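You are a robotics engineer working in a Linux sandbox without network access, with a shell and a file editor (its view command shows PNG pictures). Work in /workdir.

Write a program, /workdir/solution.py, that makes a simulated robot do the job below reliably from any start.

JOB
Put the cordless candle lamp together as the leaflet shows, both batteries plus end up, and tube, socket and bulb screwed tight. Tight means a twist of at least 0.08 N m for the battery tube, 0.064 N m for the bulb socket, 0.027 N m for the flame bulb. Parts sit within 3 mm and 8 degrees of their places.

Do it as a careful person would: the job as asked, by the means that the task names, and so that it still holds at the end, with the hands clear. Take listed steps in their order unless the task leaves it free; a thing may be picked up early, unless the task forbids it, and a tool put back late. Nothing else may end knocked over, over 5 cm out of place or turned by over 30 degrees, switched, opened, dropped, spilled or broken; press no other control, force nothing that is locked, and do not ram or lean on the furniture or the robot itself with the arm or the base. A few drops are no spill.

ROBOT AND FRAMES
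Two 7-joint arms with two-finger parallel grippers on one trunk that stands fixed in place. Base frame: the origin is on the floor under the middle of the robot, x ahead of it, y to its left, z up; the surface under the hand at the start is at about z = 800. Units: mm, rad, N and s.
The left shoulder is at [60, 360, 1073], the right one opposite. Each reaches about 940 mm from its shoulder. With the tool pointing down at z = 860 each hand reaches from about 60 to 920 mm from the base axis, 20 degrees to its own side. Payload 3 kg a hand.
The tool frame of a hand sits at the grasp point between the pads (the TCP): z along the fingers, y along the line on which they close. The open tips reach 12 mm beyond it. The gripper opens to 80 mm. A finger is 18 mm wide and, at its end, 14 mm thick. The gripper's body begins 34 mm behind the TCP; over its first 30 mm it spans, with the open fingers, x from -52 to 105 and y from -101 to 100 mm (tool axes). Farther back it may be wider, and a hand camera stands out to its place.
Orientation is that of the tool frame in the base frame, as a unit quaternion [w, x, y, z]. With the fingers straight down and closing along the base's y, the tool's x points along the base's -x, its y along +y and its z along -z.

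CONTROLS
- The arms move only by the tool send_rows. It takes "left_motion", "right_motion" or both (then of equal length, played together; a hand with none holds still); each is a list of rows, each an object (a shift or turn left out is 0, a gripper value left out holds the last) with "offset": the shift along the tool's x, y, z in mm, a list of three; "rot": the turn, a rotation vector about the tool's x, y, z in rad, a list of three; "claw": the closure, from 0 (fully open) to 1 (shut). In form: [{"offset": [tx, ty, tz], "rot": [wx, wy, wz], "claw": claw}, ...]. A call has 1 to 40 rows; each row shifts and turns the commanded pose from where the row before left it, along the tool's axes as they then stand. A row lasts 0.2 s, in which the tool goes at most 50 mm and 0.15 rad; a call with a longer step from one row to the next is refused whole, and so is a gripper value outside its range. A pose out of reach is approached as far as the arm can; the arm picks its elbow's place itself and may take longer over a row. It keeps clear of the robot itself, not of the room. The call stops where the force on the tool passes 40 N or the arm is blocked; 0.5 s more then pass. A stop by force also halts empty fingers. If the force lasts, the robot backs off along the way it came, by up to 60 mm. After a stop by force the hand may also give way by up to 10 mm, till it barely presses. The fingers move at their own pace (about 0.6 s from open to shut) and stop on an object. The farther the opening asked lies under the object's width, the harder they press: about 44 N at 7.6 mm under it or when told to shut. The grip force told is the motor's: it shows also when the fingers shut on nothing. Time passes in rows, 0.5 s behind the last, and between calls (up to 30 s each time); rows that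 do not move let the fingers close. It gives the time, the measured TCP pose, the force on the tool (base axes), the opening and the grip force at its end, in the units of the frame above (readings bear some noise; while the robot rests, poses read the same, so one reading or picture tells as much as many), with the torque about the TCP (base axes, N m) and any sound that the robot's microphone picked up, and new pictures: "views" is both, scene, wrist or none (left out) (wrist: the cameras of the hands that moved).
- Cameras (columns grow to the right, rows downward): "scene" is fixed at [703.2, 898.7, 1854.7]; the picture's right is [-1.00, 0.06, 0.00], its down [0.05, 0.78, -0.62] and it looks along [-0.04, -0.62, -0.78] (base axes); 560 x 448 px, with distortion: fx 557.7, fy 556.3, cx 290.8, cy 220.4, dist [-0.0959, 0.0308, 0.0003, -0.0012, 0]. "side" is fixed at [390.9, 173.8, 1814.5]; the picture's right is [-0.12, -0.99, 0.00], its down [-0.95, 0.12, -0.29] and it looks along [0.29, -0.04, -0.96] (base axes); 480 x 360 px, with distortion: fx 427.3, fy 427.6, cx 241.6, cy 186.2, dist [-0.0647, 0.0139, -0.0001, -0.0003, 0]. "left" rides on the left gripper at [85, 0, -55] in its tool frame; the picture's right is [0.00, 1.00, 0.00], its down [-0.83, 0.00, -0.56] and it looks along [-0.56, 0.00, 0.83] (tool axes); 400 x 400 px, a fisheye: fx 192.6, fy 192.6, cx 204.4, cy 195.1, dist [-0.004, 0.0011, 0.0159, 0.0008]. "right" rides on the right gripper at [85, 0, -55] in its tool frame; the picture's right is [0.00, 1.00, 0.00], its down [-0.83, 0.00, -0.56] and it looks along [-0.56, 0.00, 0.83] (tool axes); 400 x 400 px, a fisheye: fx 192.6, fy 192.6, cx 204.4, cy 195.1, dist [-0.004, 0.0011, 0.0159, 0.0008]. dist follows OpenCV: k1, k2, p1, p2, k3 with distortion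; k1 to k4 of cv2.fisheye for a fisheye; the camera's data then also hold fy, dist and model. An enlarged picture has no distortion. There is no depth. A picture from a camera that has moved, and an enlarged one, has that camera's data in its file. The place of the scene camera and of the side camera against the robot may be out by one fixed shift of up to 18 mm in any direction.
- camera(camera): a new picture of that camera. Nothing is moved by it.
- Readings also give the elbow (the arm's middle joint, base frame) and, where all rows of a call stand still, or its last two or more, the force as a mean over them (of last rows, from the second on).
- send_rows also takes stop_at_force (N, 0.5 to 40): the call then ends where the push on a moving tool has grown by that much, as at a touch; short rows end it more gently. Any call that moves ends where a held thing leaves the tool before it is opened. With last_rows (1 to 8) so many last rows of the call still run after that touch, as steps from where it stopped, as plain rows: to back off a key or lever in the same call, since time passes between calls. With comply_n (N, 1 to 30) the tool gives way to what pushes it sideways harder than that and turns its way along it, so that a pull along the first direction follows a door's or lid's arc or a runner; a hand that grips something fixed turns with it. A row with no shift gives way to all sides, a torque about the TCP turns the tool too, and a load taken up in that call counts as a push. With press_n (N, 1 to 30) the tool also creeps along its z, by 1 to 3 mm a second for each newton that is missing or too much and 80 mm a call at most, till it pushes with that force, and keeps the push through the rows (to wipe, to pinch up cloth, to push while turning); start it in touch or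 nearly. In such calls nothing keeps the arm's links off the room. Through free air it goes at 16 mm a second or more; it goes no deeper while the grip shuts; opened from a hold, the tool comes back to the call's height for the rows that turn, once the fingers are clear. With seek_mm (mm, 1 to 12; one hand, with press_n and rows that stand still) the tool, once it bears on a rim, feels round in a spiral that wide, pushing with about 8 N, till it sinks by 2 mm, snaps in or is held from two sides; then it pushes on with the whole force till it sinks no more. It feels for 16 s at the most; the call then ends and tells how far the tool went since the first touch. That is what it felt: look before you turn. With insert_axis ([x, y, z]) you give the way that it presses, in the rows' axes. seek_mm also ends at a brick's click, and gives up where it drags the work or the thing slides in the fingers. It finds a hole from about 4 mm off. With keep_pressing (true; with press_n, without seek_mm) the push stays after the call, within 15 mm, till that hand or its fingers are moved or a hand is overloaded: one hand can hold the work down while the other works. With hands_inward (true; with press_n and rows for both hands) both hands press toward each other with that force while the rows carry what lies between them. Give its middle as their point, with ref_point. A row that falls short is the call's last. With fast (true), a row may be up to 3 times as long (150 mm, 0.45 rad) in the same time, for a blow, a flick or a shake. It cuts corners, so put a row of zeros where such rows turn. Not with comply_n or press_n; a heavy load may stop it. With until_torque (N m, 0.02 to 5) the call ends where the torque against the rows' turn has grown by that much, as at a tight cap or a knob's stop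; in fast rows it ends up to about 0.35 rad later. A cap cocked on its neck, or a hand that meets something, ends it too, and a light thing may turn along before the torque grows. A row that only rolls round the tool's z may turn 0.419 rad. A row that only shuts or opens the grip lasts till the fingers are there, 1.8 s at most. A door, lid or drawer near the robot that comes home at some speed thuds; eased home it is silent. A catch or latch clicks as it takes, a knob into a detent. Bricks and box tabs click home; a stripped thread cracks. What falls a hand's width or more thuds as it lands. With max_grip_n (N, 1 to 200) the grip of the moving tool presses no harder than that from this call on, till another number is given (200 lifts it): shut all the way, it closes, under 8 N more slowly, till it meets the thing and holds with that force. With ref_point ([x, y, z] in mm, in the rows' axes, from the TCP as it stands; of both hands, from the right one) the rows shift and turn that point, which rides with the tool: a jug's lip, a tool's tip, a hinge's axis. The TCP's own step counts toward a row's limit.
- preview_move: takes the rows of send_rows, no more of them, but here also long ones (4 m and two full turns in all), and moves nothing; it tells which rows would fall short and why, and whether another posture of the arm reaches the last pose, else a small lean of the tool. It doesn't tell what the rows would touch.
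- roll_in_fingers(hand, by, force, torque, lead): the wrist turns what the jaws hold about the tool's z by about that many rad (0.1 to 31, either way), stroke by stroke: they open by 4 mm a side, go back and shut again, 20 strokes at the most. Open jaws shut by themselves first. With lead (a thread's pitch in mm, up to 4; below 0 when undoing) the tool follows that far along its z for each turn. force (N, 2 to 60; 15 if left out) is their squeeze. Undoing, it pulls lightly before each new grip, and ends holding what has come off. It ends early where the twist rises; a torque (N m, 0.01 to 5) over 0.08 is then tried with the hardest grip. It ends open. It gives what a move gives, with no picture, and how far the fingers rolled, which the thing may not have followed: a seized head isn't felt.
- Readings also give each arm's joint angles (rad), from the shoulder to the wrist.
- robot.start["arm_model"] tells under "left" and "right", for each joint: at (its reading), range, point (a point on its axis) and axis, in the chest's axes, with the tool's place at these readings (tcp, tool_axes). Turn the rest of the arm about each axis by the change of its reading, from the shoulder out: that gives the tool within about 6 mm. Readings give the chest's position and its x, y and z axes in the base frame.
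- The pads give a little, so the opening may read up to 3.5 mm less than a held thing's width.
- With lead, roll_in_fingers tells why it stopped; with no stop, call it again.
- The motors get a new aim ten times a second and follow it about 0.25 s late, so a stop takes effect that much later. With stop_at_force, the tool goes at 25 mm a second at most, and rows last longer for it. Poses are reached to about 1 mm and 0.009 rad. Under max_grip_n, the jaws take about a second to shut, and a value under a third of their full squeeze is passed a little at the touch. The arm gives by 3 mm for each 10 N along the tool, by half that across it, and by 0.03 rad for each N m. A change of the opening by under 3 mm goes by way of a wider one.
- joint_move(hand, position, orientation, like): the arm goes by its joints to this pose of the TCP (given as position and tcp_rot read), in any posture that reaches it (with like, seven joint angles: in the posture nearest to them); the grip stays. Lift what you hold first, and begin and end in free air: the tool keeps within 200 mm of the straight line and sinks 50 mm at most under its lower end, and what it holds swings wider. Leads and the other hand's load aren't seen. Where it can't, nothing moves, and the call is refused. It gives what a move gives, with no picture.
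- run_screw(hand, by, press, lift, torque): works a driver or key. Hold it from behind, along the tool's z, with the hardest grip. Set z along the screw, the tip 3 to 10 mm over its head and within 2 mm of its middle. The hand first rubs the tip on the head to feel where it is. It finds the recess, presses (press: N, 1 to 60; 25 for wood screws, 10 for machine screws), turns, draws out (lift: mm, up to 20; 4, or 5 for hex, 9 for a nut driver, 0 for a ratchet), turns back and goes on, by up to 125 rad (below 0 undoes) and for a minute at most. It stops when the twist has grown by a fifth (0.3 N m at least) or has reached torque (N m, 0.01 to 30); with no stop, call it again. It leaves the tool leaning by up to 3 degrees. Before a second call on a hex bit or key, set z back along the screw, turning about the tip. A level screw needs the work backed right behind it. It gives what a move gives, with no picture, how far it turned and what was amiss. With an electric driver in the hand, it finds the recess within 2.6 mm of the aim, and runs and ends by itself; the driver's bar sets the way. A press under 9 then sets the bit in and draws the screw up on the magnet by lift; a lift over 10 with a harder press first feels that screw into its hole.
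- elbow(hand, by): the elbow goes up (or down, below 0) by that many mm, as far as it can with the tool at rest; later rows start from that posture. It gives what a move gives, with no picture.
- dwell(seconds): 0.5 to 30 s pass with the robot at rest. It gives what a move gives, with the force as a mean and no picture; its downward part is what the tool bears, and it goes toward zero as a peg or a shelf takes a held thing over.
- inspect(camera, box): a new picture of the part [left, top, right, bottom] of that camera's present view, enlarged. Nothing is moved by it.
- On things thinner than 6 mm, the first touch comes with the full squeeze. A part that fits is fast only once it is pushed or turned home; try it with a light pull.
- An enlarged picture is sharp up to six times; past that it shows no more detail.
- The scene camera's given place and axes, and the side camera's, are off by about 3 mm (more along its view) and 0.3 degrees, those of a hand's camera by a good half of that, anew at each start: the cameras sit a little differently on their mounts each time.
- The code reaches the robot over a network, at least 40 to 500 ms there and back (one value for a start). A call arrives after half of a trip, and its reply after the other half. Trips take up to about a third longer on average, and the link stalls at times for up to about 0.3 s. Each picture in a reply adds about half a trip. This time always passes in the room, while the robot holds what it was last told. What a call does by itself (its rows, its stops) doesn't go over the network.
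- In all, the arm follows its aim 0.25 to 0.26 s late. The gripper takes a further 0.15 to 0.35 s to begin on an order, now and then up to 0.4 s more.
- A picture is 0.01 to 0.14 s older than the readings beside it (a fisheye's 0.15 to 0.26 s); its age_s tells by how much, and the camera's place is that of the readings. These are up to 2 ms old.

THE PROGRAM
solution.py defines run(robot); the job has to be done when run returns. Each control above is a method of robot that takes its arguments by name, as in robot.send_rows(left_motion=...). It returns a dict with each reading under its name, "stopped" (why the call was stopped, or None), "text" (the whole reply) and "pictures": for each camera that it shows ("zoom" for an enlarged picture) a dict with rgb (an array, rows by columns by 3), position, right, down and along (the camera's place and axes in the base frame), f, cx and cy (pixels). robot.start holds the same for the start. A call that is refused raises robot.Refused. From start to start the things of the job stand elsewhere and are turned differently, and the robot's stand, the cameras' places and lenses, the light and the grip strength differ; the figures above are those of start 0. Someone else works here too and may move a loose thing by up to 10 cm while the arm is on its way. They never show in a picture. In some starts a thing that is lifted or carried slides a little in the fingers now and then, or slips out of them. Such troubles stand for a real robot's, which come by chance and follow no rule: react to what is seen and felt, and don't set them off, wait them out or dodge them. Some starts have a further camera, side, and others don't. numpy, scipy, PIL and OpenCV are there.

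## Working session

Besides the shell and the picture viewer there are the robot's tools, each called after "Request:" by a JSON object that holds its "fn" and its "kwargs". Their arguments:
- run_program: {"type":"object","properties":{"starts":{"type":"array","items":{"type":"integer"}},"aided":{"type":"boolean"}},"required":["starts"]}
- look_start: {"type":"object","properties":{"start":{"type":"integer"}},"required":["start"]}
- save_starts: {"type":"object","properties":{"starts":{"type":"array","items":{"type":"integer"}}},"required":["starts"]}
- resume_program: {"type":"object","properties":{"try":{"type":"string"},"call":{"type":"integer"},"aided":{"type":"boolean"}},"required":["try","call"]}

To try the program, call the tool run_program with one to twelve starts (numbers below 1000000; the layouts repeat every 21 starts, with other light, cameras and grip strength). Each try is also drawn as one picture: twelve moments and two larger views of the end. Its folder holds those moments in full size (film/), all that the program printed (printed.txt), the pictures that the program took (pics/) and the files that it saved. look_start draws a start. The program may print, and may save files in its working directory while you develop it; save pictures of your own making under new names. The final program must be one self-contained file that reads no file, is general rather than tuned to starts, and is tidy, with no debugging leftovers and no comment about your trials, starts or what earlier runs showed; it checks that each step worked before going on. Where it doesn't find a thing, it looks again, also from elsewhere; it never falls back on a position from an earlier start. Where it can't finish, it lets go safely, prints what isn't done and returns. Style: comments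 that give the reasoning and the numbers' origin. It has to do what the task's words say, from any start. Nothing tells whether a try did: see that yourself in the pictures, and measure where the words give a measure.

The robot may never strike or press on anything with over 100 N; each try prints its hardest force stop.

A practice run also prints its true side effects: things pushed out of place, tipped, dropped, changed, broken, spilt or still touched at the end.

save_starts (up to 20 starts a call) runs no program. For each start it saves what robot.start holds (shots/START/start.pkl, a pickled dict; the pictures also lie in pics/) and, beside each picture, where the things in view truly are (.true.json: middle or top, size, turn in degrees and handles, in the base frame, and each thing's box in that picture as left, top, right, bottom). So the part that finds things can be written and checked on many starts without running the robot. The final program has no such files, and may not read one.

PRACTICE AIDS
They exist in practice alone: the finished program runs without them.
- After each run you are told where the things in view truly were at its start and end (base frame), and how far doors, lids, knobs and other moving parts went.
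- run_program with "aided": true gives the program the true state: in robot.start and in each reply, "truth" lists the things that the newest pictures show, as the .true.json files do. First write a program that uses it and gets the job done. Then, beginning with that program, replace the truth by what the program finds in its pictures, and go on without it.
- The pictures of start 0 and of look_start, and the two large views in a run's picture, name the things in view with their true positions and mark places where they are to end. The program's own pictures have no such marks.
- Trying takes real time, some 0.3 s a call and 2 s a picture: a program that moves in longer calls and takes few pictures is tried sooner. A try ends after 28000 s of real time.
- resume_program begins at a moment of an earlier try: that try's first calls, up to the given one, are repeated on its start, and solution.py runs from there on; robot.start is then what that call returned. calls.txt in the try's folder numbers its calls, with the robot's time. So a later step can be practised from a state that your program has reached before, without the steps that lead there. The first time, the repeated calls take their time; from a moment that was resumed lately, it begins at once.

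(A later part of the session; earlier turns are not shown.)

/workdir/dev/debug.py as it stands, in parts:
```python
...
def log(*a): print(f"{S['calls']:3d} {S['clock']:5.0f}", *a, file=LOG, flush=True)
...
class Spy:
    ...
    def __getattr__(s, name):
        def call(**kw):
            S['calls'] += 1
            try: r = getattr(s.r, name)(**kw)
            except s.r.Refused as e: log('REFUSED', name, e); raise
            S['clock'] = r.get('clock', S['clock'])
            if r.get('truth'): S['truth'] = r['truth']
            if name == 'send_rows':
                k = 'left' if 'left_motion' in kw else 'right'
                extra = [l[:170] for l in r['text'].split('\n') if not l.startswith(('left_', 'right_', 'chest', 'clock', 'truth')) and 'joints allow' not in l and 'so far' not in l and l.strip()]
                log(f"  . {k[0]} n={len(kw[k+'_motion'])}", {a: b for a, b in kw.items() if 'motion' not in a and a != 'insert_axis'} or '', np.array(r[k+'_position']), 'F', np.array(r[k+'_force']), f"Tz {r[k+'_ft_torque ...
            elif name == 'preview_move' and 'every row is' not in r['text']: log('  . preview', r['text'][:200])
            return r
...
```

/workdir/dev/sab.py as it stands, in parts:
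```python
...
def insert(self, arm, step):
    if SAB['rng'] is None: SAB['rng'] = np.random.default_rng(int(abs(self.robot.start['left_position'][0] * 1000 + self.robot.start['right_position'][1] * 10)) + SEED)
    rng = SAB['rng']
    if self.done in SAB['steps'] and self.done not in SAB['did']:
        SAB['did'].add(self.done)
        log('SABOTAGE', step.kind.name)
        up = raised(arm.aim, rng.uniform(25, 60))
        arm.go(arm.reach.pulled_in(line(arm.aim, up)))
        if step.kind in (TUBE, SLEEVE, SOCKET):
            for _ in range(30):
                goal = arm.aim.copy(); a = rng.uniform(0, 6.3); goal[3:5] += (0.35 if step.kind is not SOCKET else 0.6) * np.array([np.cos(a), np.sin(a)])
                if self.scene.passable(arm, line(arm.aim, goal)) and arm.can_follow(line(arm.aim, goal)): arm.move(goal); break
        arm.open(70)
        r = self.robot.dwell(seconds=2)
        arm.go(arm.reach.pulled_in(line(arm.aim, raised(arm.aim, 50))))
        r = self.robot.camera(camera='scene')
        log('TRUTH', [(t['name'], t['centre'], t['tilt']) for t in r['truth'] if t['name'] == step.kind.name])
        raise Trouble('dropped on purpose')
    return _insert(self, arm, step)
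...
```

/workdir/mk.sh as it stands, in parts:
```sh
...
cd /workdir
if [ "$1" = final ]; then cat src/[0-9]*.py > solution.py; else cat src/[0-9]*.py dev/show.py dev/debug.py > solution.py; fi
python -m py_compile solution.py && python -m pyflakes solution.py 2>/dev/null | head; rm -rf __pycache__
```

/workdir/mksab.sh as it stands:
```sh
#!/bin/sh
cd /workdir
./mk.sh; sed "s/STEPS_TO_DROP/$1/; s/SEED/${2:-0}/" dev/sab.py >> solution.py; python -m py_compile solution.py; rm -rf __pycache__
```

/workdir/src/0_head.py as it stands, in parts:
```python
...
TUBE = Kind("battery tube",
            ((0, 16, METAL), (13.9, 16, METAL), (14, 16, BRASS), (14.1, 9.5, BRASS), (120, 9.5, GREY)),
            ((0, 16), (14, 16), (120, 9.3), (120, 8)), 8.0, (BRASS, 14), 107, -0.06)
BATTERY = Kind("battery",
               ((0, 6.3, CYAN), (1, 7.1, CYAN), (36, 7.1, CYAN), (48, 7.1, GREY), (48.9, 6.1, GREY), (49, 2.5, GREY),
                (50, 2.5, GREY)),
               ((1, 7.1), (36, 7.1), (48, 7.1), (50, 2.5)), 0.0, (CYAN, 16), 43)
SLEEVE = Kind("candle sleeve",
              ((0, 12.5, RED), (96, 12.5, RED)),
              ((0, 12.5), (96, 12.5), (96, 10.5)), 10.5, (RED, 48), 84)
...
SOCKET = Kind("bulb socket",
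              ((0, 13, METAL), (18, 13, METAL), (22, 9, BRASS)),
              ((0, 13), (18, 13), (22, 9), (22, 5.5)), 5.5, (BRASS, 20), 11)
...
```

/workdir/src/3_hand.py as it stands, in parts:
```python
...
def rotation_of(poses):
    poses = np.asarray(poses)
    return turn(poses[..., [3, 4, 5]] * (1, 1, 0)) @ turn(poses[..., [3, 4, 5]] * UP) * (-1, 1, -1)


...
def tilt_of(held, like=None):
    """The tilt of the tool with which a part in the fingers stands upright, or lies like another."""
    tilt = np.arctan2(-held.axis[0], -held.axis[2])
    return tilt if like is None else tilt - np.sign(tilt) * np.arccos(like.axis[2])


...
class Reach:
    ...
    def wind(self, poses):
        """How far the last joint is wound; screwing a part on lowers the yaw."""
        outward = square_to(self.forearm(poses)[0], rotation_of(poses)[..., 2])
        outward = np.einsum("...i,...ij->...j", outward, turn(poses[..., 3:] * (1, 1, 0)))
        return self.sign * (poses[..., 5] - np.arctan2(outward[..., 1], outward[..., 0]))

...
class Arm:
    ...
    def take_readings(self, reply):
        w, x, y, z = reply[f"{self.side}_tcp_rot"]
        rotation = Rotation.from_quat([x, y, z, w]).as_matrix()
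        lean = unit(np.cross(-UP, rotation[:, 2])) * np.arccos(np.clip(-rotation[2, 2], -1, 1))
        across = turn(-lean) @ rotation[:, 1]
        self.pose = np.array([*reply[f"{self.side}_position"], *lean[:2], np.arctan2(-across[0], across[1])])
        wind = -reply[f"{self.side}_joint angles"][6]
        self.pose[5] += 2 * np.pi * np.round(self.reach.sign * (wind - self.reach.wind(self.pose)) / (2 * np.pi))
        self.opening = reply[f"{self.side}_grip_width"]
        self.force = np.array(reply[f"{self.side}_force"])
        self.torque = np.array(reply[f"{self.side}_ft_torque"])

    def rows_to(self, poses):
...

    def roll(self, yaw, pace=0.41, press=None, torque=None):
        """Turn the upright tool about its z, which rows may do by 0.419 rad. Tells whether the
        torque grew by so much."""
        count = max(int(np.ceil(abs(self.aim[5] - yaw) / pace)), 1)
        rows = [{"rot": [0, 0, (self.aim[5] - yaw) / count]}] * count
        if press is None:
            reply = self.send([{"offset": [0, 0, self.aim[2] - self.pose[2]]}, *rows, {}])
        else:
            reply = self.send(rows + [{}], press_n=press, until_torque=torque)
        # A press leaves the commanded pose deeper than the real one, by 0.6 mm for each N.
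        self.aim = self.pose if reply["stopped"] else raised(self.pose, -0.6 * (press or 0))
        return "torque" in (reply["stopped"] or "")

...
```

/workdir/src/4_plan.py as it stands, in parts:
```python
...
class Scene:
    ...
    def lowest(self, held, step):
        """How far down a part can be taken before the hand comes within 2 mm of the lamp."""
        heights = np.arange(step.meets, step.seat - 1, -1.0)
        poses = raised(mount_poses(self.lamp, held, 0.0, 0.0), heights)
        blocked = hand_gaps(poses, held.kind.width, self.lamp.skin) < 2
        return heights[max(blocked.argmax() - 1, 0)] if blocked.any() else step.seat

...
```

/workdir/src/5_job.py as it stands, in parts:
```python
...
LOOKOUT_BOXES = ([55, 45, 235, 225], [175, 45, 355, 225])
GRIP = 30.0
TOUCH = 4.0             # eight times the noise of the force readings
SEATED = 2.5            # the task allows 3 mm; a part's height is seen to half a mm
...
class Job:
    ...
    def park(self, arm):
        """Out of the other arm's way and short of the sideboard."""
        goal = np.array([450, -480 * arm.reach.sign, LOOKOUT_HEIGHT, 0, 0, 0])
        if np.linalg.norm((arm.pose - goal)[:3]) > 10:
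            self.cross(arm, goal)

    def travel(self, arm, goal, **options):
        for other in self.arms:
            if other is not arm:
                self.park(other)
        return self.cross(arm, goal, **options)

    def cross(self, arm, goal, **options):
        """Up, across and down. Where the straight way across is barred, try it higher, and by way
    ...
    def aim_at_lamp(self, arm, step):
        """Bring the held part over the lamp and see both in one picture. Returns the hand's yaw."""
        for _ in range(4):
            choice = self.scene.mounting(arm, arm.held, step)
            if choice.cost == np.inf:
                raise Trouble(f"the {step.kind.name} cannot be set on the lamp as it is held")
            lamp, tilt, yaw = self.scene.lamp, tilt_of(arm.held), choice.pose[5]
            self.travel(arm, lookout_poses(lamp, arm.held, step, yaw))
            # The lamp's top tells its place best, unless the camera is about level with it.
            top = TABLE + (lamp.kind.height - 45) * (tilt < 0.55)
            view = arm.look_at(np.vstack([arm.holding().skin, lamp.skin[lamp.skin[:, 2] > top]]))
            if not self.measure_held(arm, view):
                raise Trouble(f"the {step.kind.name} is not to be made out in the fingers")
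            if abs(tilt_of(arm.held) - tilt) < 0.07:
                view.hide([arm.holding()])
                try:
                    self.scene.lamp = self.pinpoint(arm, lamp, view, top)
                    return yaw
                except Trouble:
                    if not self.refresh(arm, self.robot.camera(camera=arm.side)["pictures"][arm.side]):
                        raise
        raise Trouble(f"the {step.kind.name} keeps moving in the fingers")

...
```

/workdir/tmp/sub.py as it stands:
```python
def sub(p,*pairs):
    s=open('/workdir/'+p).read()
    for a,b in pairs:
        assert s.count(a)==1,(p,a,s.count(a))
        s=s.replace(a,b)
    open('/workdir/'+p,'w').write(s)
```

```bash
cd /workdir; python - <<'EOF'
import sys; sys.path.insert(0,'tmp')
from sub import sub
sub('src/3_hand.py',
("""        wind = -reply[f"{self.side}_joint angles"][6]
        self.pose[5] += 2 * np.pi * np.round(self.reach.sign * (wind - self.reach.wind(self.pose)) / (2 * np.pi))
""","""        joints = reply[f"{self.side}_joint angles"]
        self.pose[5] -= 2 * np.pi * np.round(self.reach.sign * (joints[6] + self.reach.wind(self.pose)) / (2 * np.pi))
        self.drift = abs(joints[2])     # the upper arm's roll, zero with the elbow up
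"""),
("""    def roll(self, yaw, pace""","""    def take_posture(self, joints):
        \"\"\"Change to the posture nearest to these joint angles, with the tool ending where it is.\"\"\"
        x, y, z, w = Rotation.from_matrix(rotation_of(self.pose)).as_quat().tolist()
        with suppress(self.robot.Refused):
            self.take_readings(self.robot.joint_move(hand=self.side, position=self.pose[:3].tolist(),
                                                     orientation=[w, x, y, z], like=joints))
            self.aim = self.pose

    def roll(self, yaw, pace"""),
("""        self.force = np.array(reply[f"{self.side}_force"])
        self.torque = np.array(reply[f"{self.side}_ft_torque"])
""",""))
sub('src/5_job.py',
("""GRIP = 30.0
""","""PARKED_JOINTS = [-0.3, -0.5, 0.0, 2.4, 0.0, 1.2, -0.3]     # of either arm, parked with its elbow up
GRIP = 30.0
"""),
("""        \"\"\"Out of the other arm's way and short of the sideboard.\"\"\"
""","""        \"\"\"Out of the other arm's way and short of the sideboard. There is room to bring the elbow
        back up, which wanders off from move to move till the shoulder meets its stop.\"\"\"
"""),
("""            self.cross(arm, goal)

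""","""            self.cross(arm, goal)
        if arm.drift > 0.3:
            arm.take_posture(PARKED_JOINTS)

"""),
("""            if other is not arm:
""","""            if other is not arm or arm.drift > 0.7:
"""),
("""            if abs(tilt_of(arm.held) - tilt) < 0.07:
""","""            if abs(tilt_of(arm.held) - tilt) < 0.07 and self.scene.lowest(arm.held, step) <= step.enters:
"""))
sub('dev/debug.py',("            elif name == 'preview_move'","""            elif name == 'joint_move':
                k = kw['hand']; log('  . JOINT', k, np.array(r[k+'_position']), f"j {' '.join(f'{a:.2f}' for a in r[k+'_joint angles'])}", [l[:170] for l in r['text'].split('\\n') if not l.startswith(('left_', 'right_', 'chest', 'clock', 'truth')) and l.strip()])
            elif name == 'preview_move'"""))
sub('dev/sab.py',("if step.kind in (TUBE, SLEEVE, SOCKET):","if step.kind is not BATTERY or rng.random() < 0.5:"))
EOF
grep -n "\.force\|\.torque" src/*.py; ./mksab.sh "(2,3,7)"
```

```text
(no output)
```

Request:
{"fn": "run_program", "kwargs": {"starts": [44,48,49,51], "aided": true}}

```text
start 44: the program ran to its end; ended at 691 s after 287 calls; force stops 0; side effects: none; picture: runs/025_start44/film.png
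truly, at the start (base frame, mm): weighted lamp foot middle [726.0, 51.0, 820.0], turned -175.0 degrees; battery middle [662.0, -234.0, 825.0], turned -30.0 degrees; battery middle [820.0, -226.0, 825.0], turned -5.0 degrees; candle sleeve middle [767.0, -52.0, 848.0], turned -21.0 degrees; holly ring middle [723.0, 359.0, 808.0], turned 109.0 degrees; battery tube middle [636.0, 74.0, 860.0], turned -145.0 degrees; bulb socket middle [647.0, 176.0, 811.0], turned 56.0 degrees; flame bulb middle [684.0, -64.0, 829.0], turned 52.0 degrees; drilled parts block middle [730.0, -200.0, 810.0], turned -90.0 degrees; leaflet middle [889.0, 320.0, 933.0], turned -90.0 degrees
truly, at the end (base frame, mm): weighted lamp foot middle [728.0, 52.0, 820.0], turned -178.0 degrees; battery middle [728.0, 52.0, 873.0], turned 99.0 degrees; battery middle [910.0, -295.0, 807.0], turned -132.0 degrees; candle sleeve middle [767.0, -52.0, 848.0], turned -21.0 degrees; holly ring middle [723.0, 359.0, 808.0], turned 109.0 degrees; battery tube middle [728.0, 52.0, 890.0], turned -147.0 degrees; bulb socket middle [647.0, 176.0, 811.0], turned 56.0 degrees; flame bulb middle [684.0, -64.0, 829.0], turned 52.0 degrees
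truly, parts that move: top wrapping sideboard drawer slides from 0 (shut) to 308 (open) mm: 0 at the start, 0 to 0 on the way, 0 at the end; right wrapping sideboard door turns from 0 (shut) to 108 (open) degrees: 0 at the start, 0 to 0 on the way, 0 at the end
Step 3, attempt 1: dropped on purpose.
Step 4, attempt 1: the battery is not where it was.
Step 4, attempt 2: there is no way to bring the battery to the lamp.
Step 4, attempt 3: there is no way to bring the battery to the lamp.
Step 4, attempt 4: there is no way to bring the battery to the lamp.
Step 4, attempt 5: there is no way to bring the battery to the lamp.
Step 4, attempt 6: there is no way to bring the battery to the lamp.
Step 4, attempt 7: there is no way to bring the battery to the lamp.
Step 4, attempt 8: there is no way to bring the battery to the lamp.
Step 4, attempt 9: there is no way to bring the battery to the lamp.
Not done: battery, candle sleeve, holly ring, bulb socket, flame bulb.
robot time 691 s, calls 287, real 763 s

start 48: the program ran to its end; ended at 917 s after 491 calls; force stops 0; side effects: none; picture: runs/025_start48/film.png
truly, at the start (base frame, mm): weighted lamp foot middle [735.0, -35.0, 820.0], turned -103.0 degrees; battery middle [704.0, -122.0, 825.0], turned 40.0 degrees; battery middle [589.0, -131.0, 825.0], turned 53.0 degrees; candle sleeve middle [898.0, -271.0, 848.0], turned 92.0 degrees; holly ring middle [614.0, 38.0, 808.0], turned -36.0 degrees; battery tube middle [772.0, -159.0, 860.0], turned 86.0 degrees; bulb socket middle [598.0, 272.0, 811.0], turned 169.0 degrees; flame bulb middle [619.0, -319.0, 829.0], turned 161.0 degrees; leaflet middle [823.0, 269.0, 933.0], turned -93.0 degrees; drilled parts block middle [680.0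, -250.0, 810.0], turned -90.0 degrees
truly, at the end (base frame, mm): weighted lamp foot middle [686.0, -39.0, 820.0], turned -108.0 degrees; battery middle [686.0, -39.0, 873.0], turned 36.0 degrees; battery middle [686.0, -39.0, 923.0], turned 87.0 degrees; candle sleeve middle [686.0, -39.0, 892.0], turned 139.0 degrees; holly ring middle [687.0, -38.0, 852.0], turned -41.0 degrees; battery tube middle [686.0, -39.0, 890.0], turned 100.0 degrees; bulb socket middle [686.0, -39.0, 954.0], turned 146.0 degrees; flame bulb middle [803.0, 100.0, 814.0], turned 158.0 degrees; tissue box middle [729.0, 651.0, 836.0], turned -72.0 degrees
truly, parts that move: top wrapping sideboard drawer slides from 0 (shut) to 308 (open) mm: 0 at the start, 0 to 0 on the way, 0 at the end; right wrapping sideboard door turns from 0 (shut) to 108 (open) degrees: 0 at the start, 0 to 0 on the way, 0 at the end; middle wrapping sideboard drawer slides from 0 (shut) to 308 (open) mm: 0 at the start, 0 to 0 on the way, 0 at the end
Step 3, attempt 1: dropped on purpose.
Step 4, attempt 1: dropped on purpose.
Step 8, attempt 1: dropped on purpose.
Step 8, attempt 2: the flame bulb is not where it was.
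Step 8, attempt 3: the flame bulb is not to be seen on the lamp.
Step 8, attempt 4: the flame bulb is not to be seen on the lamp.
Step 8, attempt 5: the flame bulb is not to be seen on the lamp.
Step 8, attempt 6: the flame bulb is not to be seen on the lamp.
Step 8, attempt 7: the flame bulb is not to be seen on the lamp.
Step 8, attempt 8: the flame bulb is not to be seen on the lamp.
Step 8, attempt 9: the flame bulb is not to be seen on the lamp.
Not done: flame bulb.
robot time 917 s, calls 491, real 913 s

start 49: the program ran to its end; ended at 502 s after 299 calls; force stops 0; side effects: lamp cell on the floor; picture: runs/025_start49/film.png
truly, at the start (base frame, mm): weighted lamp foot middle [810.0, -84.0, 820.0], turned 115.0 degrees; battery middle [709.0, -246.0, 825.0], turned -114.0 degrees; battery middle [667.0, -31.0, 825.0], turned -77.0 degrees; candle sleeve middle [907.0, -116.0, 848.0], turned 17.0 degrees; holly ring middle [707.0, 43.0, 808.0], turned 12.0 degrees; battery tube middle [869.0, -213.0, 860.0], turned -43.0 degrees; bulb socket middle [755.0, 113.0, 811.0], turned 96.0 degrees; flame bulb middle [680.0, -285.0, 829.0], turned -154.0 degrees; drilled parts block middle [780.0, -300.0, 810.0], turned -90.0 degrees
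truly, at the end (base frame, mm): weighted lamp foot middle [771.0, -111.0, 820.0], turned -20.0 degrees; battery middle [771.0, -111.0, 873.0], turned -85.0 degrees; battery middle [234.0, -43.0, 7.0], turned 74.0 degrees; candle sleeve middle [907.0, -116.0, 848.0], turned 17.0 degrees; holly ring middle [707.0, 43.0, 808.0], turned 12.0 degrees; battery tube middle [771.0, -111.0, 890.0], turned -149.0 degrees; bulb socket middle [755.0, 113.0, 811.0], turned 96.0 degrees; flame bulb middle [680.0, -285.0, 829.0], turned -154.0 degrees
truly, parts that move: top wrapping sideboard drawer slides from 0 (shut) to 308 (open) mm: 0 at the start, 0 to 0 on the way, 0 at the end; right wrapping sideboard door turns from 0 (shut) to 108 (open) degrees: 0 at the start, 0 to 0 on the way, 0 at the end
Step 3, attempt 1: dropped on purpose.
Step 4, attempt 1: no battery is to be seen.
Step 4, attempt 2: no battery is to be seen.
Step 4, attempt 3: no battery is to be seen.
Step 4, attempt 4: no battery is to be seen.
Step 4, attempt 5: no battery is to be seen.
Step 4, attempt 6: no battery is to be seen.
Step 4, attempt 7: no battery is to be seen.
Step 4, attempt 8: no battery is to be seen.
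Step 4, attempt 9: no battery is to be seen.
Not done: battery, candle sleeve, holly ring, bulb socket, flame bulb.
robot time 502 s, calls 299, real 518 s

start 51: the program ran to its end; ended at 475 s after 308 calls; force stops 0; side effects: lamp cell on the floor; picture: runs/025_start51/film.png
truly, at the start (base frame, mm): weighted lamp foot middle [833.0, -352.0, 820.0], turned -174.0 degrees; battery middle [562.0, -230.0, 825.0], turned 27.0 degrees; battery middle [568.0, -157.0, 825.0], turned -176.0 degrees; candle sleeve middle [585.0, -352.0, 848.0], turned -76.0 degrees; holly ring middle [677.0, -27.0, 808.0], turned -70.0 degrees; battery tube middle [745.0, -129.0, 860.0], turned -25.0 degrees; bulb socket middle [575.0, 118.0, 811.0], turned 106.0 degrees; flame bulb middle [830.0, -233.0, 829.0], turned -112.0 degrees; drilled parts block middle [680.0, -350.0, 810.0], turned -90.0 degrees; leaflet middle [829.0, 170.0, 933.0], turned -91.0 degrees
truly, at the end (base frame, mm): weighted lamp foot middle [786.0, -361.0, 820.0], turned -155.0 degrees; battery middle [786.0, -361.0, 873.0], turned 163.0 degrees; candle sleeve middle [585.0, -352.0, 848.0], turned -76.0 degrees; holly ring middle [677.0, -27.0, 808.0], turned -70.0 degrees; battery tube middle [786.0, -361.0, 890.0], turned -44.0 degrees; bulb socket middle [575.0, 118.0, 811.0], turned 106.0 degrees; flame bulb middle [830.0, -233.0, 829.0], turned -112.0 degrees; drilled parts block middle [680.0, -350.0, 810.0], turned -90.0 degrees; tissue box middle [729.0, 552.0, 836.0], turned -72.0 degrees
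truly, parts that move: top wrapping sideboard drawer slides from 0 (shut) to 308 (open) mm: 0 at the start, 0 to 0 on the way, 0 at the end; right wrapping sideboard door turns from 0 (shut) to 108 (open) degrees: 0 at the start, 0 to 0 on the way, 0 at the end
Step 3, attempt 1: dropped on purpose.
Step 4, attempt 1: dropped on purpose.
Step 4, attempt 2: no battery is to be seen.
Step 4, attempt 3: no battery is to be seen.
Step 4, attempt 4: no battery is to be seen.
Step 4, attempt 5: no battery is to be seen.
Step 4, attempt 6: no battery is to be seen.
Step 4, attempt 7: no battery is to be seen.
Step 4, attempt 8: no battery is to be seen.
Step 4, attempt 9: no battery is to be seen.
Not done: battery, candle sleeve, holly ring, bulb socket, flame bulb.
robot time 475 s, calls 308, real 456 s
```

```bash
cd /workdir; for s in 44 48 49 51; do echo == $s; grep -E "TRUTH|SABOT|JOINT" runs/025_start$s/log.txt | cut -c1-200|head -12; done; awk '/SABOTAGE/{n++} n==3' runs/025_start48/log.txt | grep -vE "spot (foot|lamp|candle|holly)|preview|views': 'wrist'} \[ *[0-9. -]*11[23]" | cut -c1-200 | head -40
```

```text
== 44
 69   141 SABOTAGE battery
 74   149 TRUTH [('battery', [662.0, -234.0, 825.0], 0), ('battery', [844.0, -241.0, 807.0], 90)]
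 85   164   . JOINT right [ 449.8 -480.2 1131.2] j -0.28 -0.47 -0.02 2.39 -0.00 1.22 -0.30 []
118   232   . JOINT right [ 449.7 -480.3 1132.2] j -0.30 -0.47 0.00 2.38 -0.01 1.23 -0.29 []
133   258   . JOINT right [ 450.8 -480.1 1129.2] j -0.29 -0.46 -0.01 2.39 -0.00 1.22 -0.30 []
234   533   . JOINT right [ 450.  -480.1 1129.6] j -0.30 -0.47 -0.00 2.39 0.00 1.22 -0.30 []
261   598   . JOINT left [ 449.8  479.4 1128.7] j -0.30 -0.47 0.00 2.40 0.00 1.21 -0.30 []
== 48
 84   169 SABOTAGE battery
 89   177 TRUTH [('battery', [704.0, -122.0, 825.0], 0), ('battery', [606.0, -137.0, 807.0], 90)]
136   254 SABOTAGE battery
143   264 TRUTH [('battery', [683.0, -38.0, 873.0], 0), ('battery', [578.0, -145.0, 807.0], 90)]
272   520 SABOTAGE flame bulb
279   530 TRUTH [('flame bulb', [608.0, -307.0, 811.0], 90)]
290   544   . JOINT right [ 450.4 -481.1 1131.6] j -0.29 -0.47 -0.01 2.39 -0.00 1.22 -0.30 []
356   663   . JOINT right [ 449.3 -479.1 1129.6] j -0.30 -0.47 0.00 2.40 0.00 1.21 -0.30 []
426   793   . JOINT right [ 449.8 -478.9 1130.2] j -0.30 -0.47 0.00 2.40 0.00 1.21 -0.30 []
475   885   . JOINT right [ 449.7 -479.7 1130. ] j -0.30 -0.47 0.00 2.40 -0.00 1.22 -0.30 []
486   906   . JOINT left [ 451.   479.8 1128.9] j -0.30 -0.47 0.01 2.39 0.00 1.21 -0.30 []
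== 49
 88   193 SABOTAGE battery
 95   202 TRUTH [('battery', [709.0, -246.0, 825.0], 0), ('battery', [234.0, -43.0, 7.0], 90)]
106   218   . JOINT right [ 449.3 -479.3 1131.7] j -0.29 -0.47 -0.00 2.39 0.00 1.22 -0.30 []
208   368   . JOINT right [ 451.6 -479.9 1130.3] j -0.29 -0.46 -0.00 2.39 0.00 1.22 -0.30 []
239   414   . JOINT left [ 451.4  479.8 1128.9] j -0.30 -0.46 0.01 2.39 -0.00 1.21 -0.30 []
== 51
  3     5   . JOINT left [ 450.1  480.2 1130.4] j -0.29 -0.47 -0.00 2.39 -0.00 1.22 -0.30 []
 85   165 SABOTAGE battery
 90   172 TRUTH [('battery', [562.0, -230.0, 825.0], 0), ('battery', [568.0, -157.0, 825.0], 0)]
137   243 SABOTAGE battery
142   251 TRUTH [('battery', [422.0, -44.0, 7.0], 90), ('battery', [786.0, -361.0, 873.0], 0)]
183   307   . JOINT left [ 450.5  479.5 1130.6] j -0.30 -0.47 0.01 2.39 -0.00 1.22 -0.30 []
194   320   . JOINT right [ 450.  -480.2 1129.1] j -0.30 -0.47 0.00 2.40 0.00 1.22 -0.30 []
281   436   . JOINT left [ 451.1  479.4 1130.4] j -0.30 -0.47 0.01 2.39 0.00 1.22 -0.30 []
298   460   . JOINT right [ 449.7 -480.4 1130.8] j -0.30 -0.47 0.00 2.40 -0.00 1.22 -0.30 []
272   520 SABOTAGE flame bulb
273   522   . r n=7  [ 617.6 -319.3  883.1] F [-0.7  0.3 -0.1] Tz 0.00 w 19.5 j 0.08 0.31 -0.01 2.19 -0.01 0.64 0.01 sw 0.01 
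275   524   . r n=4  [ 618.4 -319.7  884.2] F [0.2 0.4 0.2] Tz 0.03 w 19.5 j 0.32 0.31 -0.20 2.22 -0.52 0.60 0.49 sw 0.06 
276   525   . r n=1 {'max_grip_n': 200} [ 618.4 -319.6  884.1] F [-0.3 -0.1 -0.2] Tz 0.02 w 70.6 j 0.32 0.31 -0.20 2.22 -0.52 0.60 0.49 sw 0.06 
278   530   . r n=7  [ 618.7 -318.4  935. ] F [ 0.3  0.1 -0.3] Tz 0.03 w 70.6 j 0.32 0.21 -0.18 2.21 -0.48 0.70 0.43 sw 0.03 
279   530 TRUTH [('flame bulb', [608.0, -307.0, 811.0], 90)]
279   530 ! trouble in add dropped on purpose
279   530 > survey
289   542   . r n=18  [ 450.1 -480.8 1131.4] F [ 0.5  0.4 -0.1] Tz -0.03 w 79.9 j 0.14 -0.51 -0.38 2.38 -0.19 1.24 -0.13 sw -0.23 
290   544   . JOINT right [ 450.4 -481.1 1131.6] j -0.29 -0.47 -0.01 2.39 -0.00 1.22 -0.30 []
298   552 spot flame bulb in v61+7 0.39 [ 611.3 -311.8  800. ] [0.0, 0.0, 1.0] err [ 3.3 -4.8 18.5] tilt 0/90
298   552 spot flame bulb in v61+7 0.78 [ 615.4 -334.5  803.8] [-0.26, 0.94, 0.24] err [-0.1  0.2 -0.2] tilt 76/90
298   552 > add flame bulb
298   552 > fetch flame bulb
298   552 > pick_up right flame bulb cost 182 [607.59, -308.59, 815.14, -0.37, -0.37, 2.36] -> None
300   564   . l n=14  [ 452.5  480.6 1130.5] F [0.3 0.4 0.4] Tz 0.03 w 79.8 j -0.16 -0.46 -0.12 2.38 -0.06 1.22 -0.25 sw 0.08 
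302   570   . r n=26 {'views': 'wrist'} [ 608.1 -309.9 1053. ] F [-0.1  0.2  0.2] Tz -0.02 w 54.1 j 0.06 -0.08 0.11 2.31 -0.67 0.71 -1.72 sw 0.01 
303   572   . r n=10  [ 607.8 -308.9  848. ] F [0.2 0.4 0.9] Tz 0.03 w 54.1 j 0.08 0.35 0.02 2.29 -1.23 0.43 -1.14 sw -0.03 
304   572 #44 v70 fit2s flame bulb moved [3.4 8.1 0. ] s=0.02 like=0.01/1.00 err [ 15.6 -67.9  -0.2] tilt 76/90 local [-4.8  4.4 48.5] 41.8
304   572 ! trouble in pick_up the flame bulb is not where it was
304   572 ! trouble in fetch the flame bulb is not where it was
304   572 ! trouble in add the flame bulb is not where it was
304   572 > survey
314   588   . r n=17  [ 450.5 -480.3 1129.8] F [ 0.  -0.8  0.6] Tz 0.03 w 80.0 j -0.07 -0.48 -0.20 2.39 -0.10 1.22 -0.22 sw -0.12 
322   596 spot flame bulb in v71+7 0.20 [ 599.6 -216.   800. ] [0.0, 0.0, 1.0] err [-1.4 14.  18.5] tilt 0/90
322   596 spot flame bulb in v71+7 0.72 [ 608.4 -256.6  803.8] [-0.29, 0.93, 0.24] err [-1.2  0.8 -0.2] tilt 76/90
322   596 > add flame bulb
322   596 > fetch flame bulb
322   596 > pick_up right flame bulb cost 114 [600.18, -230.57, 815.14, -0.5, -0.16, 1.88] -> None
324   606   . l n=14  [ 451.   479.7 1128. ] F [-0.4 -0.4 -0.6] Tz -0.01 w 79.8 j -0.21 -0.47 -0.07 2.40 -0.04 1.21 -0.26 sw 0.03 
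326   611   . r n=23 {'views': 'wrist'} [ 599.8 -230.7 1054.5] F [-0.5 -0.6 -1. ] Tz 0.00 w 40.8 j 0.28 0.07 0.10 2.06 -0.59 1.14 -1.20 sw -0.01 
327   614   . r n=10  [ 600.8 -231.2  849.9] F [-0.9 -0.3 -0.5] Tz 0.02 w 40.8 j 0.29 0.41 0.05 2.13 -0.81 0.80 -0.90 sw -0.04 
328   614 #45 v80 fit2s flame bulb moved [ 0.1 -2.2  0. ] s=0.43 like=0.69/1.00 err [-0.2 -1.2 -0.2] tilt 76/90 local [ 1.7  0.8 54.2] 46.1
329   616   . r n=4  [ 601.1 -233.   837.5] F [0.6 0.4 0.4] Tz 0.00 w 40.8 j 0.29 0.45 0.05 2.12 -0.81 0.80 -0.87 sw -0.04 
330   619   . r n=13 {'stop_at_force': 4.0} [ 600.5 -233.3  815.1] F [ 0.  -0.5 -0.8] Tz 0.01 w 40.8 j 0.30 0.50 0.04 2.11 -0.84 0.77 -0.83 sw -0.04 
331   620   . r n=1 {'max_grip_n': 30.0} [ 600.5 -233.3  815. ] F [ 0.2 -0.7  1.6] Tz -0.03 w 19.6 j 0.30 0.50 0.04 2.11 -0.84 0.77 -0.83 sw -0.04 
331   620 > insert right flame bulb
333   627   . r n=33  [ 690.7  -20.7 1009.1] F [-0.4  0.3  0.2] Tz -0.03 w 19.6 j 0.09 0.44 0.37 1.81 0.93 0.61 -1.66 sw -0.13 
334   627 #46 v81 fit1 flame bulb moved [0.  0.  0.3] s=0.46 like=0.69/0.45 err [-0.3 -0.4 -1. ] tilt 0/14 local [17.2  0.  22.9] 46.1
334   627 #47 v81 fit1s flame bulb moved [1.4 5.8 1.5] s=0.58 like=0.66/0.46 err [-0.5 -1.  -0.5] tilt 13/14 local [12.2 -0.  26.3] 33.3
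```

View /workdir/runs/025_start48/film.png

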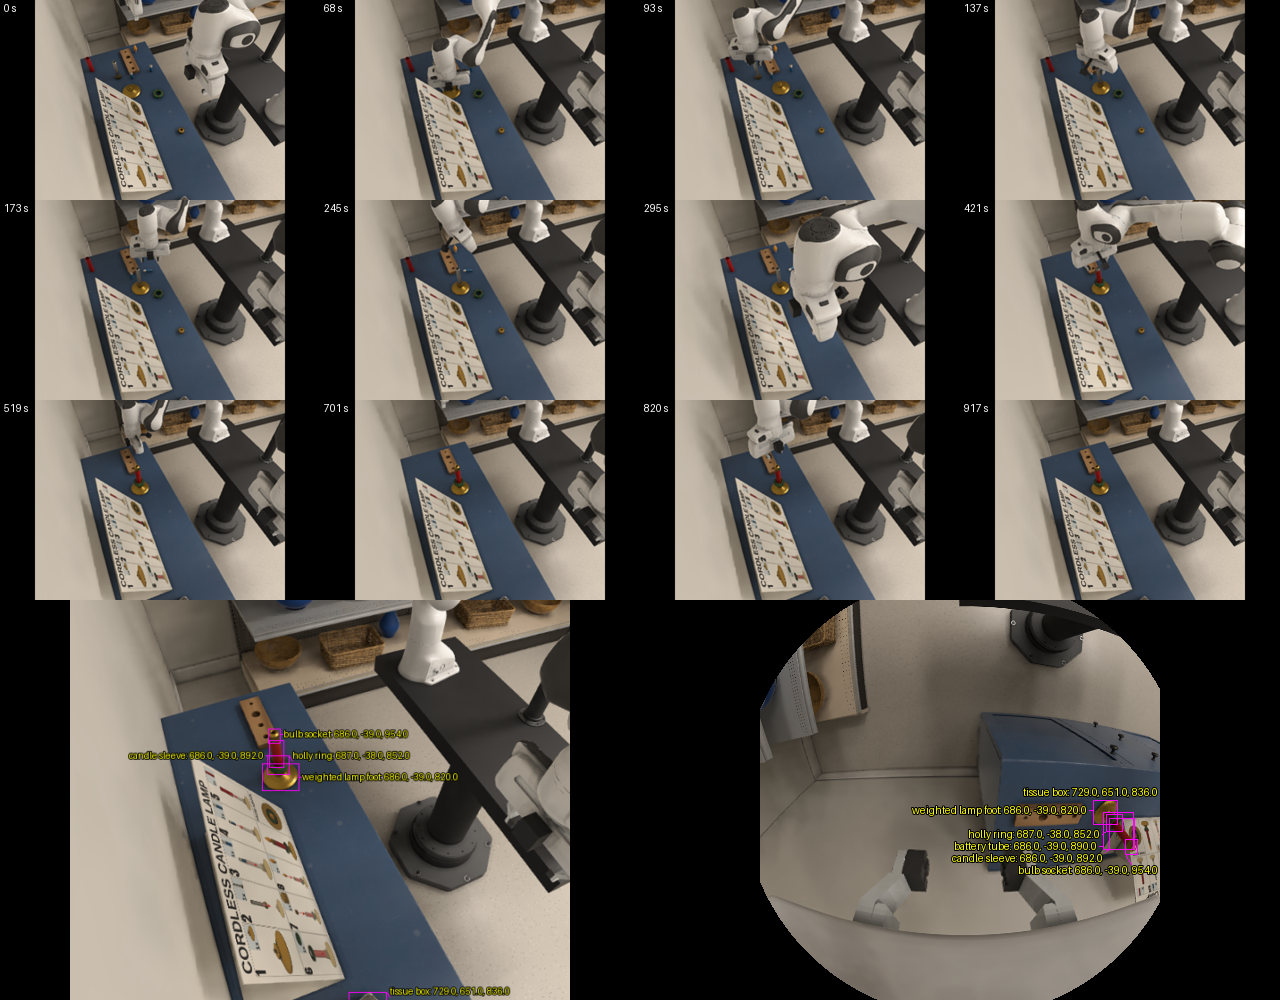

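```bash
cd /workdir; awk '/SABOTAGE/{n++} n==3' runs/025_start48/log.txt | grep -vE "spot (foot|lamp|candle|holly)|preview|views': 'wrist'} \[ *[0-9. -]*11[23]" | cut -c1-260 | sed -n '40,62p'; echo; awk '/SABOTAGE/{n++} n==1' runs/025_start44/log.txt | grep -E "spot battery|pick_up|fit2s" | cut -c1-200 | head -14
```

```text
334   627 #47 v81 fit1s flame bulb moved [1.4 5.8 1.5] s=0.58 like=0.66/0.46 err [-0.5 -1.  -0.5] tilt 13/14 local [12.2 -0.  26.3] 33.3
336   633   . r n=23  [ 699.5  -25.8 1008.1] F [ 0.4 -0.3 -0.1] Tz -0.03 w 19.6 j 0.46 0.39 0.04 1.92 0.27 0.26 -0.40 sw -0.00 
337   633 #48 v82 fit1 flame bulb moved [-0.  -0.   0.9] s=0.47 like=0.53/0.60 err [-1.2 -1.2  0.6] tilt 0/26 local [11.8 -0.  25.6] 33.3
337   633 #49 v82 fit1s flame bulb moved [1.6 1.2 0.3] s=0.50 like=0.52/0.60 err [-1.4 -1.4 -0.1] tilt 5/26 local [10.4 -0.  27.1] 28.8
337   633 #50 v82 fit2 lamp moved [-0.2 -0.3  0. ] s=0.58 like=0.91/0.94 err [-0.3  0.4  0. ] tilt 0/0 local [130.2  -1.9 163.2] 33.4
338   635   . r n=5  [ 681.2  -41.6 1000.8] F [-0.1  0.   0.2] Tz 0.02 w 19.6 j 0.43 0.34 0.07 2.01 0.30 0.22 -0.44 sw -0.01 
339   636   . r n=3  [682.6 -41.7 995.4] F [ 0.6 -0.6 -0.2] Tz 0.00 w 19.6 j 0.43 0.36 0.06 2.01 0.30 0.22 -0.43 sw -0.00 
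340   638   . r n=6 {'stop_at_force': 4.0} [682.1 -42.  990.7] F [-0.9 -1.   1.9] Tz 0.01 w 19.6 j 0.43 0.36 0.07 2.01 0.30 0.21 -0.43 sw -0.01 
341   639   . r n=1 {'max_grip_n': 200} [681.9 -42.  988.5] F [-0.3 -0.1  0.7] Tz -0.01 w 40.4 j 0.43 0.37 0.07 2.01 0.31 0.20 -0.44 sw -0.01 ['heard: thud']
342   641   . r n=7  [ 682.8  -42.1 1048.5] F [ 0.2 -0.7 -0.3] Tz 0.02 w 40.4 j 0.45 0.27 0.03 1.98 0.25 0.33 -0.38 sw 0.00 
342   641 > take_on_lamp flame bulb right
344   647   . r n=25  [ 685.5  -39.5 1040.9] F [-0.9 -0.4  0.2] Tz 0.04 w 40.4 j 0.35 0.52 0.16 1.42 -0.09 1.21 -1.86 sw -0.08 
345   647 #51 v83 fit2 lamp moved [0.7 1.  0. ] s=0.53 like=0.37/1.00 err [0.1 0.4 0. ] tilt 0/0 local [ -0.   -1.2 240.8] -0.0
345   647 #52 v83 fit1 flame bulb moved [ 0.   0.  -3.1] s=0.12 like=0.00/1.00 err [-116.9 -138.6  172.9] tilt 0/90 local [-0.  -1.  83.4] -0.0
345   647 ! trouble in take_on_lamp the flame bulb is not to be seen on the lamp
345   647 ! trouble in add the flame bulb is not to be seen on the lamp
345   647 > survey
355   661   . r n=19  [ 449.2 -479.2 1129.8] F [-0.1  0.7 -1. ] Tz -0.02 w 79.7 j 0.23 -0.53 -0.45 2.39 -0.24 1.24 -0.09 sw -0.28 
356   663   . JOINT right [ 449.3 -479.1 1129.6] j -0.30 -0.47 0.00 2.40 0.00 1.21 -0.30 []
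364   670 spot flame bulb in v84+7 0.01 [ 703.6 -112.6  800. ] [0.0, 0.0, 1.0] err [ -99.4 -212.6   15.5] tilt 0/90
364   670 spot flame bulb in v84+7 0.06 [743.9  70.  803.8] [-0.9, 0.37, 0.24] err [-85.5 -19.   -3.2] tilt 76/90
364   670 > add flame bulb
364   670 > take_on_lamp flame bulb 

 93   173 spot battery in v15+7 0.89 [ 660.9 -233.9  800. ] [0.0, 0.0, 1.0] err [-1.1  0.1  0. ] tilt 0/0
 93   173 spot battery in v15+7 0.17 [ 845.8 -244.3  800. ] [0.0, 0.0, 1.0] err [ 1.8 -3.3 18. ] tilt 0/90
 93   173 spot battery in v15+7 0.78 [ 820.4 -229.7  807.1] [0.89, -0.46, 0.0] err [-1.4 -0.3  0.1] tilt 90/90
 93   173 > pick_up right battery cost 6 [660.89, -233.95, 846.0, 0.0, -0.0, 0.37] -> None
115   216 > pick_up right battery cost 174 [842.7, -242.28, 814.53, 0.35, 0.04, 1.7] -> None
122   241 #14 v29 fit2s battery moved [-0.5  0.2  0. ] s=0.02 like=0.01/1.00 err [-67.7  54.3   0.1] tilt 90/90 local [-2.4 21.2 36.7] -69.8
122   241 ! trouble in pick_up the battery is not where it was
141   267 spot battery in v30+7 0.16 [ 901.1 -292.   800. ] [0.0, 0.0, 1.0] err [-8.9  3.  18. ] tilt 0/90
141   267 spot battery in v30+7 0.77 [ 888.6 -280.   807.1] [0.76, -0.65, 0.0] err [-2.4 -1.2  0.1] tilt 90/90
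161   322 spot battery in v38+7 0.21 [ 896.5 -285.6  800. ] [0.0, 0.0, 1.0] err [-13.5   9.4  18. ] tilt 0/90
161   322 spot battery in v38+7 0.69 [ 888.3 -283.   807.1] [0.82, -0.58, 0.0] err [-1.3 -2.5  0.1] tilt 90/90
181   376 spot battery in v46+7 0.28 [ 906.5 -299.4  800. ] [0.0, 0.0, 1.0] err [-3.5 -4.4 18. ] tilt 0/90
181   376 spot battery in v46+7 0.73 [ 888.7 -281.7  807.1] [0.8, -0.61, 0.0] err [-1.4 -1.8  0.1] tilt 90/90
201   429 spot battery in v54+7 0.20 [ 896.8 -287.1  800. ] [0.0, 0.0, 1.0] err [-13.2   7.9  18. ] tilt 0/90
```

```bash
cd /workdir; cat tmp/t_why.py | head -40; ls runs/025_start44/state*; grep -h "fit1s" runs/02[2-5]*/log.txt | awk '{for(i=1;i<=NF;i++) if($i=="tilt"){split($(i+1),a,"/"); if (a[2]>2 || a[1]>3) print}}' | cut -c1-170
```

```text
exec(open('/workdir/tmp/fake.py').read())
CASES=[(21,1,905.7,-82.5,281),(21,4,708.3,-119.7,343),(22,3,655.4,142.1,172),(22,4,876.8,12,151),(22,7,754.6,9,133),(23,4,774.2,1.3,73),(23,7,658.4,-39.5,149),(24,1,857.5,-225.6,315),(24,3,943,-168.2,136),(25,1,885.7,-195,58),(26,2,733.8,-254.5,228),(27,4,919.4,-321.7,277),(28,1,867.4,-278.4,276),(29,1,862.6,-133.2,18),(29,7,891.6,-201.5,284),(31,3,859.1,-257.8,102),(33,1,845.7,-354.1,327),(33,3,881.4,-335.6,272),(35,4,900.2,-107.3,43)]
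def case(s,n,x,y,a):
    sc=fake_scene(s); b=pickle.load(open(f'/workdir/tmp/site{s}.pkl','rb'))
    if b is not None: sc.lamp=Part(FOOT,b,UP)
    st=STEPS[n]; sc.lamp=replace(sc.lamp,kind=built(n)); later=[t.kind for t in STEPS[n+1:] if t.kind is not st.kind]
    new=lying(st.kind,x,y,np.radians(a)); sc.loose=[p for p in sc.loose if p.kind in later]+[new]; return sc,new,st
if __name__=='__main__' and sys.argv[0].endswith('t_why.py'):
  for c in CASES:
    sc,new,st=case(*c); res=[]
    for arm in sc.arms:
        for tilt in TILTS:
            for poses in grips_on(new,arm.reach,tilt):
                h=hover_over(new,poses); sp=min(arm.reach.spare(poses)[0],arm.reach.spare(h)[0]); ok=arm.reach.allows(poses,-999)[0]&arm.reach.allows(h,-999)[0]
                cl={k:min(arm.reach.clearance(p,opening_for(new),pts,sc.room)[0] for p in (poses,h)) for k,pts in [('wall/table',np.zeros((0,3))),('room',sc.room.points),('lamp',sc.lamp.skin)]}
                k=min(cl,key=lambda k:cl[k]-0.01*(k=='wall/table'))
                if ok and cl['wall/table']>2 or tilt==0: res.append((min(sp-4,cl[k]-2),f'{arm.side[0]}{np.degrees(tilt):.0f} sp{sp:.0f} {k}{cl[k]:.0f}'))
    print(c[0]%21,st.kind.name,c[2:],'lamp',sc.lamp.base[:2],[r[1] for r in sorted(res)[::-1][:3]])
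runs/025_start44/state_115.pkl
runs/025_start44/state_141.pkl
runs/025_start44/state_161.pkl
runs/025_start44/state_181.pkl
runs/025_start44/state_20.pkl
runs/025_start44/state_201.pkl
runs/025_start44/state_221.pkl
runs/025_start44/state_242.pkl
runs/025_start44/state_265.pkl
runs/025_start44/state_285.pkl
runs/025_start44/state_60.pkl
runs/025_start44/state_93.pkl
190   390 #21 v44 fit1s battery moved [7.4 4.8 8.5] s=0.52 like=0.74/0.80 err [2.5 2.1 7.6] tilt 13/0 local [-24.4  -0.   26.4] -57.0
113   252 #12 v26 fit1s battery moved [1.3 8.9 1.2] s=0.41 like=0.69/0.83 err [0.3 4.3 0.5] tilt 12/0 local [-9.  -0.  45.5] -11.8
334   627 #47 v81 fit1s flame bulb moved [1.4 5.8 1.5] s=0.58 like=0.66/0.46 err [-0.5 -1.  -0.5] tilt 13/14 local [12.2 -0.  26.3] 33.3
337   633 #49 v82 fit1s flame bulb moved [1.6 1.2 0.3] s=0.50 like=0.52/0.60 err [-1.4 -1.4 -0.1] tilt 5/26 local [10.4 -0.  27.1] 28.8
```

```bash
cd /workdir; grep -H "tilt [0-9]*/" runs/0*/log.txt | grep -v " spot " | awk '{for(i=1;i<=NF;i++) if($i=="tilt"){split($(i+1),a,"/"); if (a[2]>2 && a[2]<80) print}}' | cut -c6-190 | head -30; grep -h -B1 "113   252 #12 v26 fit1s\|190   390 #21 v44 fit1s" runs/02[2-5]*/log.txt | cut -c1-170
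```

```text
020_start69/log.txt: 80   186 #11 v16 fit_slide battery moved [0.  0.  1.5] s=0.43 like=0.76/0.82 err [ 0.8  3.3 -0.5] tilt 0/5 local [-0.  -0.  45.8] 0.0
020_start69/log.txt: 80   186 #12 v16 fit_swing battery moved [-1.2 -4.6  1.2] s=0.56 like=0.89/0.83 err [ 0.3  1.4 -1. ] tilt 6/5 local [ 4.7 -0.  46.1] 6.3
025_start48/log.txt:334   627 #46 v81 fit1 flame bulb moved [0.  0.  0.3] s=0.46 like=0.69/0.45 err [-0.3 -0.4 -1. ] tilt 0/14 local [17.2  0.  22.9] 46.1
025_start48/log.txt:334   627 #47 v81 fit1s flame bulb moved [1.4 5.8 1.5] s=0.58 like=0.66/0.46 err [-0.5 -1.  -0.5] tilt 13/14 local [12.2 -0.  26.3] 33.3
025_start48/log.txt:337   633 #48 v82 fit1 flame bulb moved [-0.  -0.   0.9] s=0.47 like=0.53/0.60 err [-1.2 -1.2  0.6] tilt 0/26 local [11.8 -0.  25.6] 33.3
025_start48/log.txt:337   633 #49 v82 fit1s flame bulb moved [1.6 1.2 0.3] s=0.50 like=0.52/0.60 err [-1.4 -1.4 -0.1] tilt 5/26 local [10.4 -0.  27.1] 28.8
190   390 #20 v44 fit1 battery moved [ 0.  -0.  -0.3] s=0.50 like=0.39/0.82 err [-0.2  0.3 -0.6] tilt 0/0 local [-35.7   0.   21.1] -69.9
190   390 #21 v44 fit1s battery moved [7.4 4.8 8.5] s=0.52 like=0.74/0.80 err [2.5 2.1 7.6] tilt 13/0 local [-24.4  -0.   26.4] -57.0
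--
113   252 #11 v26 fit1 battery moved [-0.   0.   0.6] s=0.43 like=0.84/0.84 err [-0.3  0.5  0.4] tilt 0/0 local [-0.  -0.  46.1] 0.0
113   252 #12 v26 fit1s battery moved [1.3 8.9 1.2] s=0.41 like=0.69/0.83 err [0.3 4.3 0.5] tilt 12/0 local [-9.  -0.  45.5] -11.8
```

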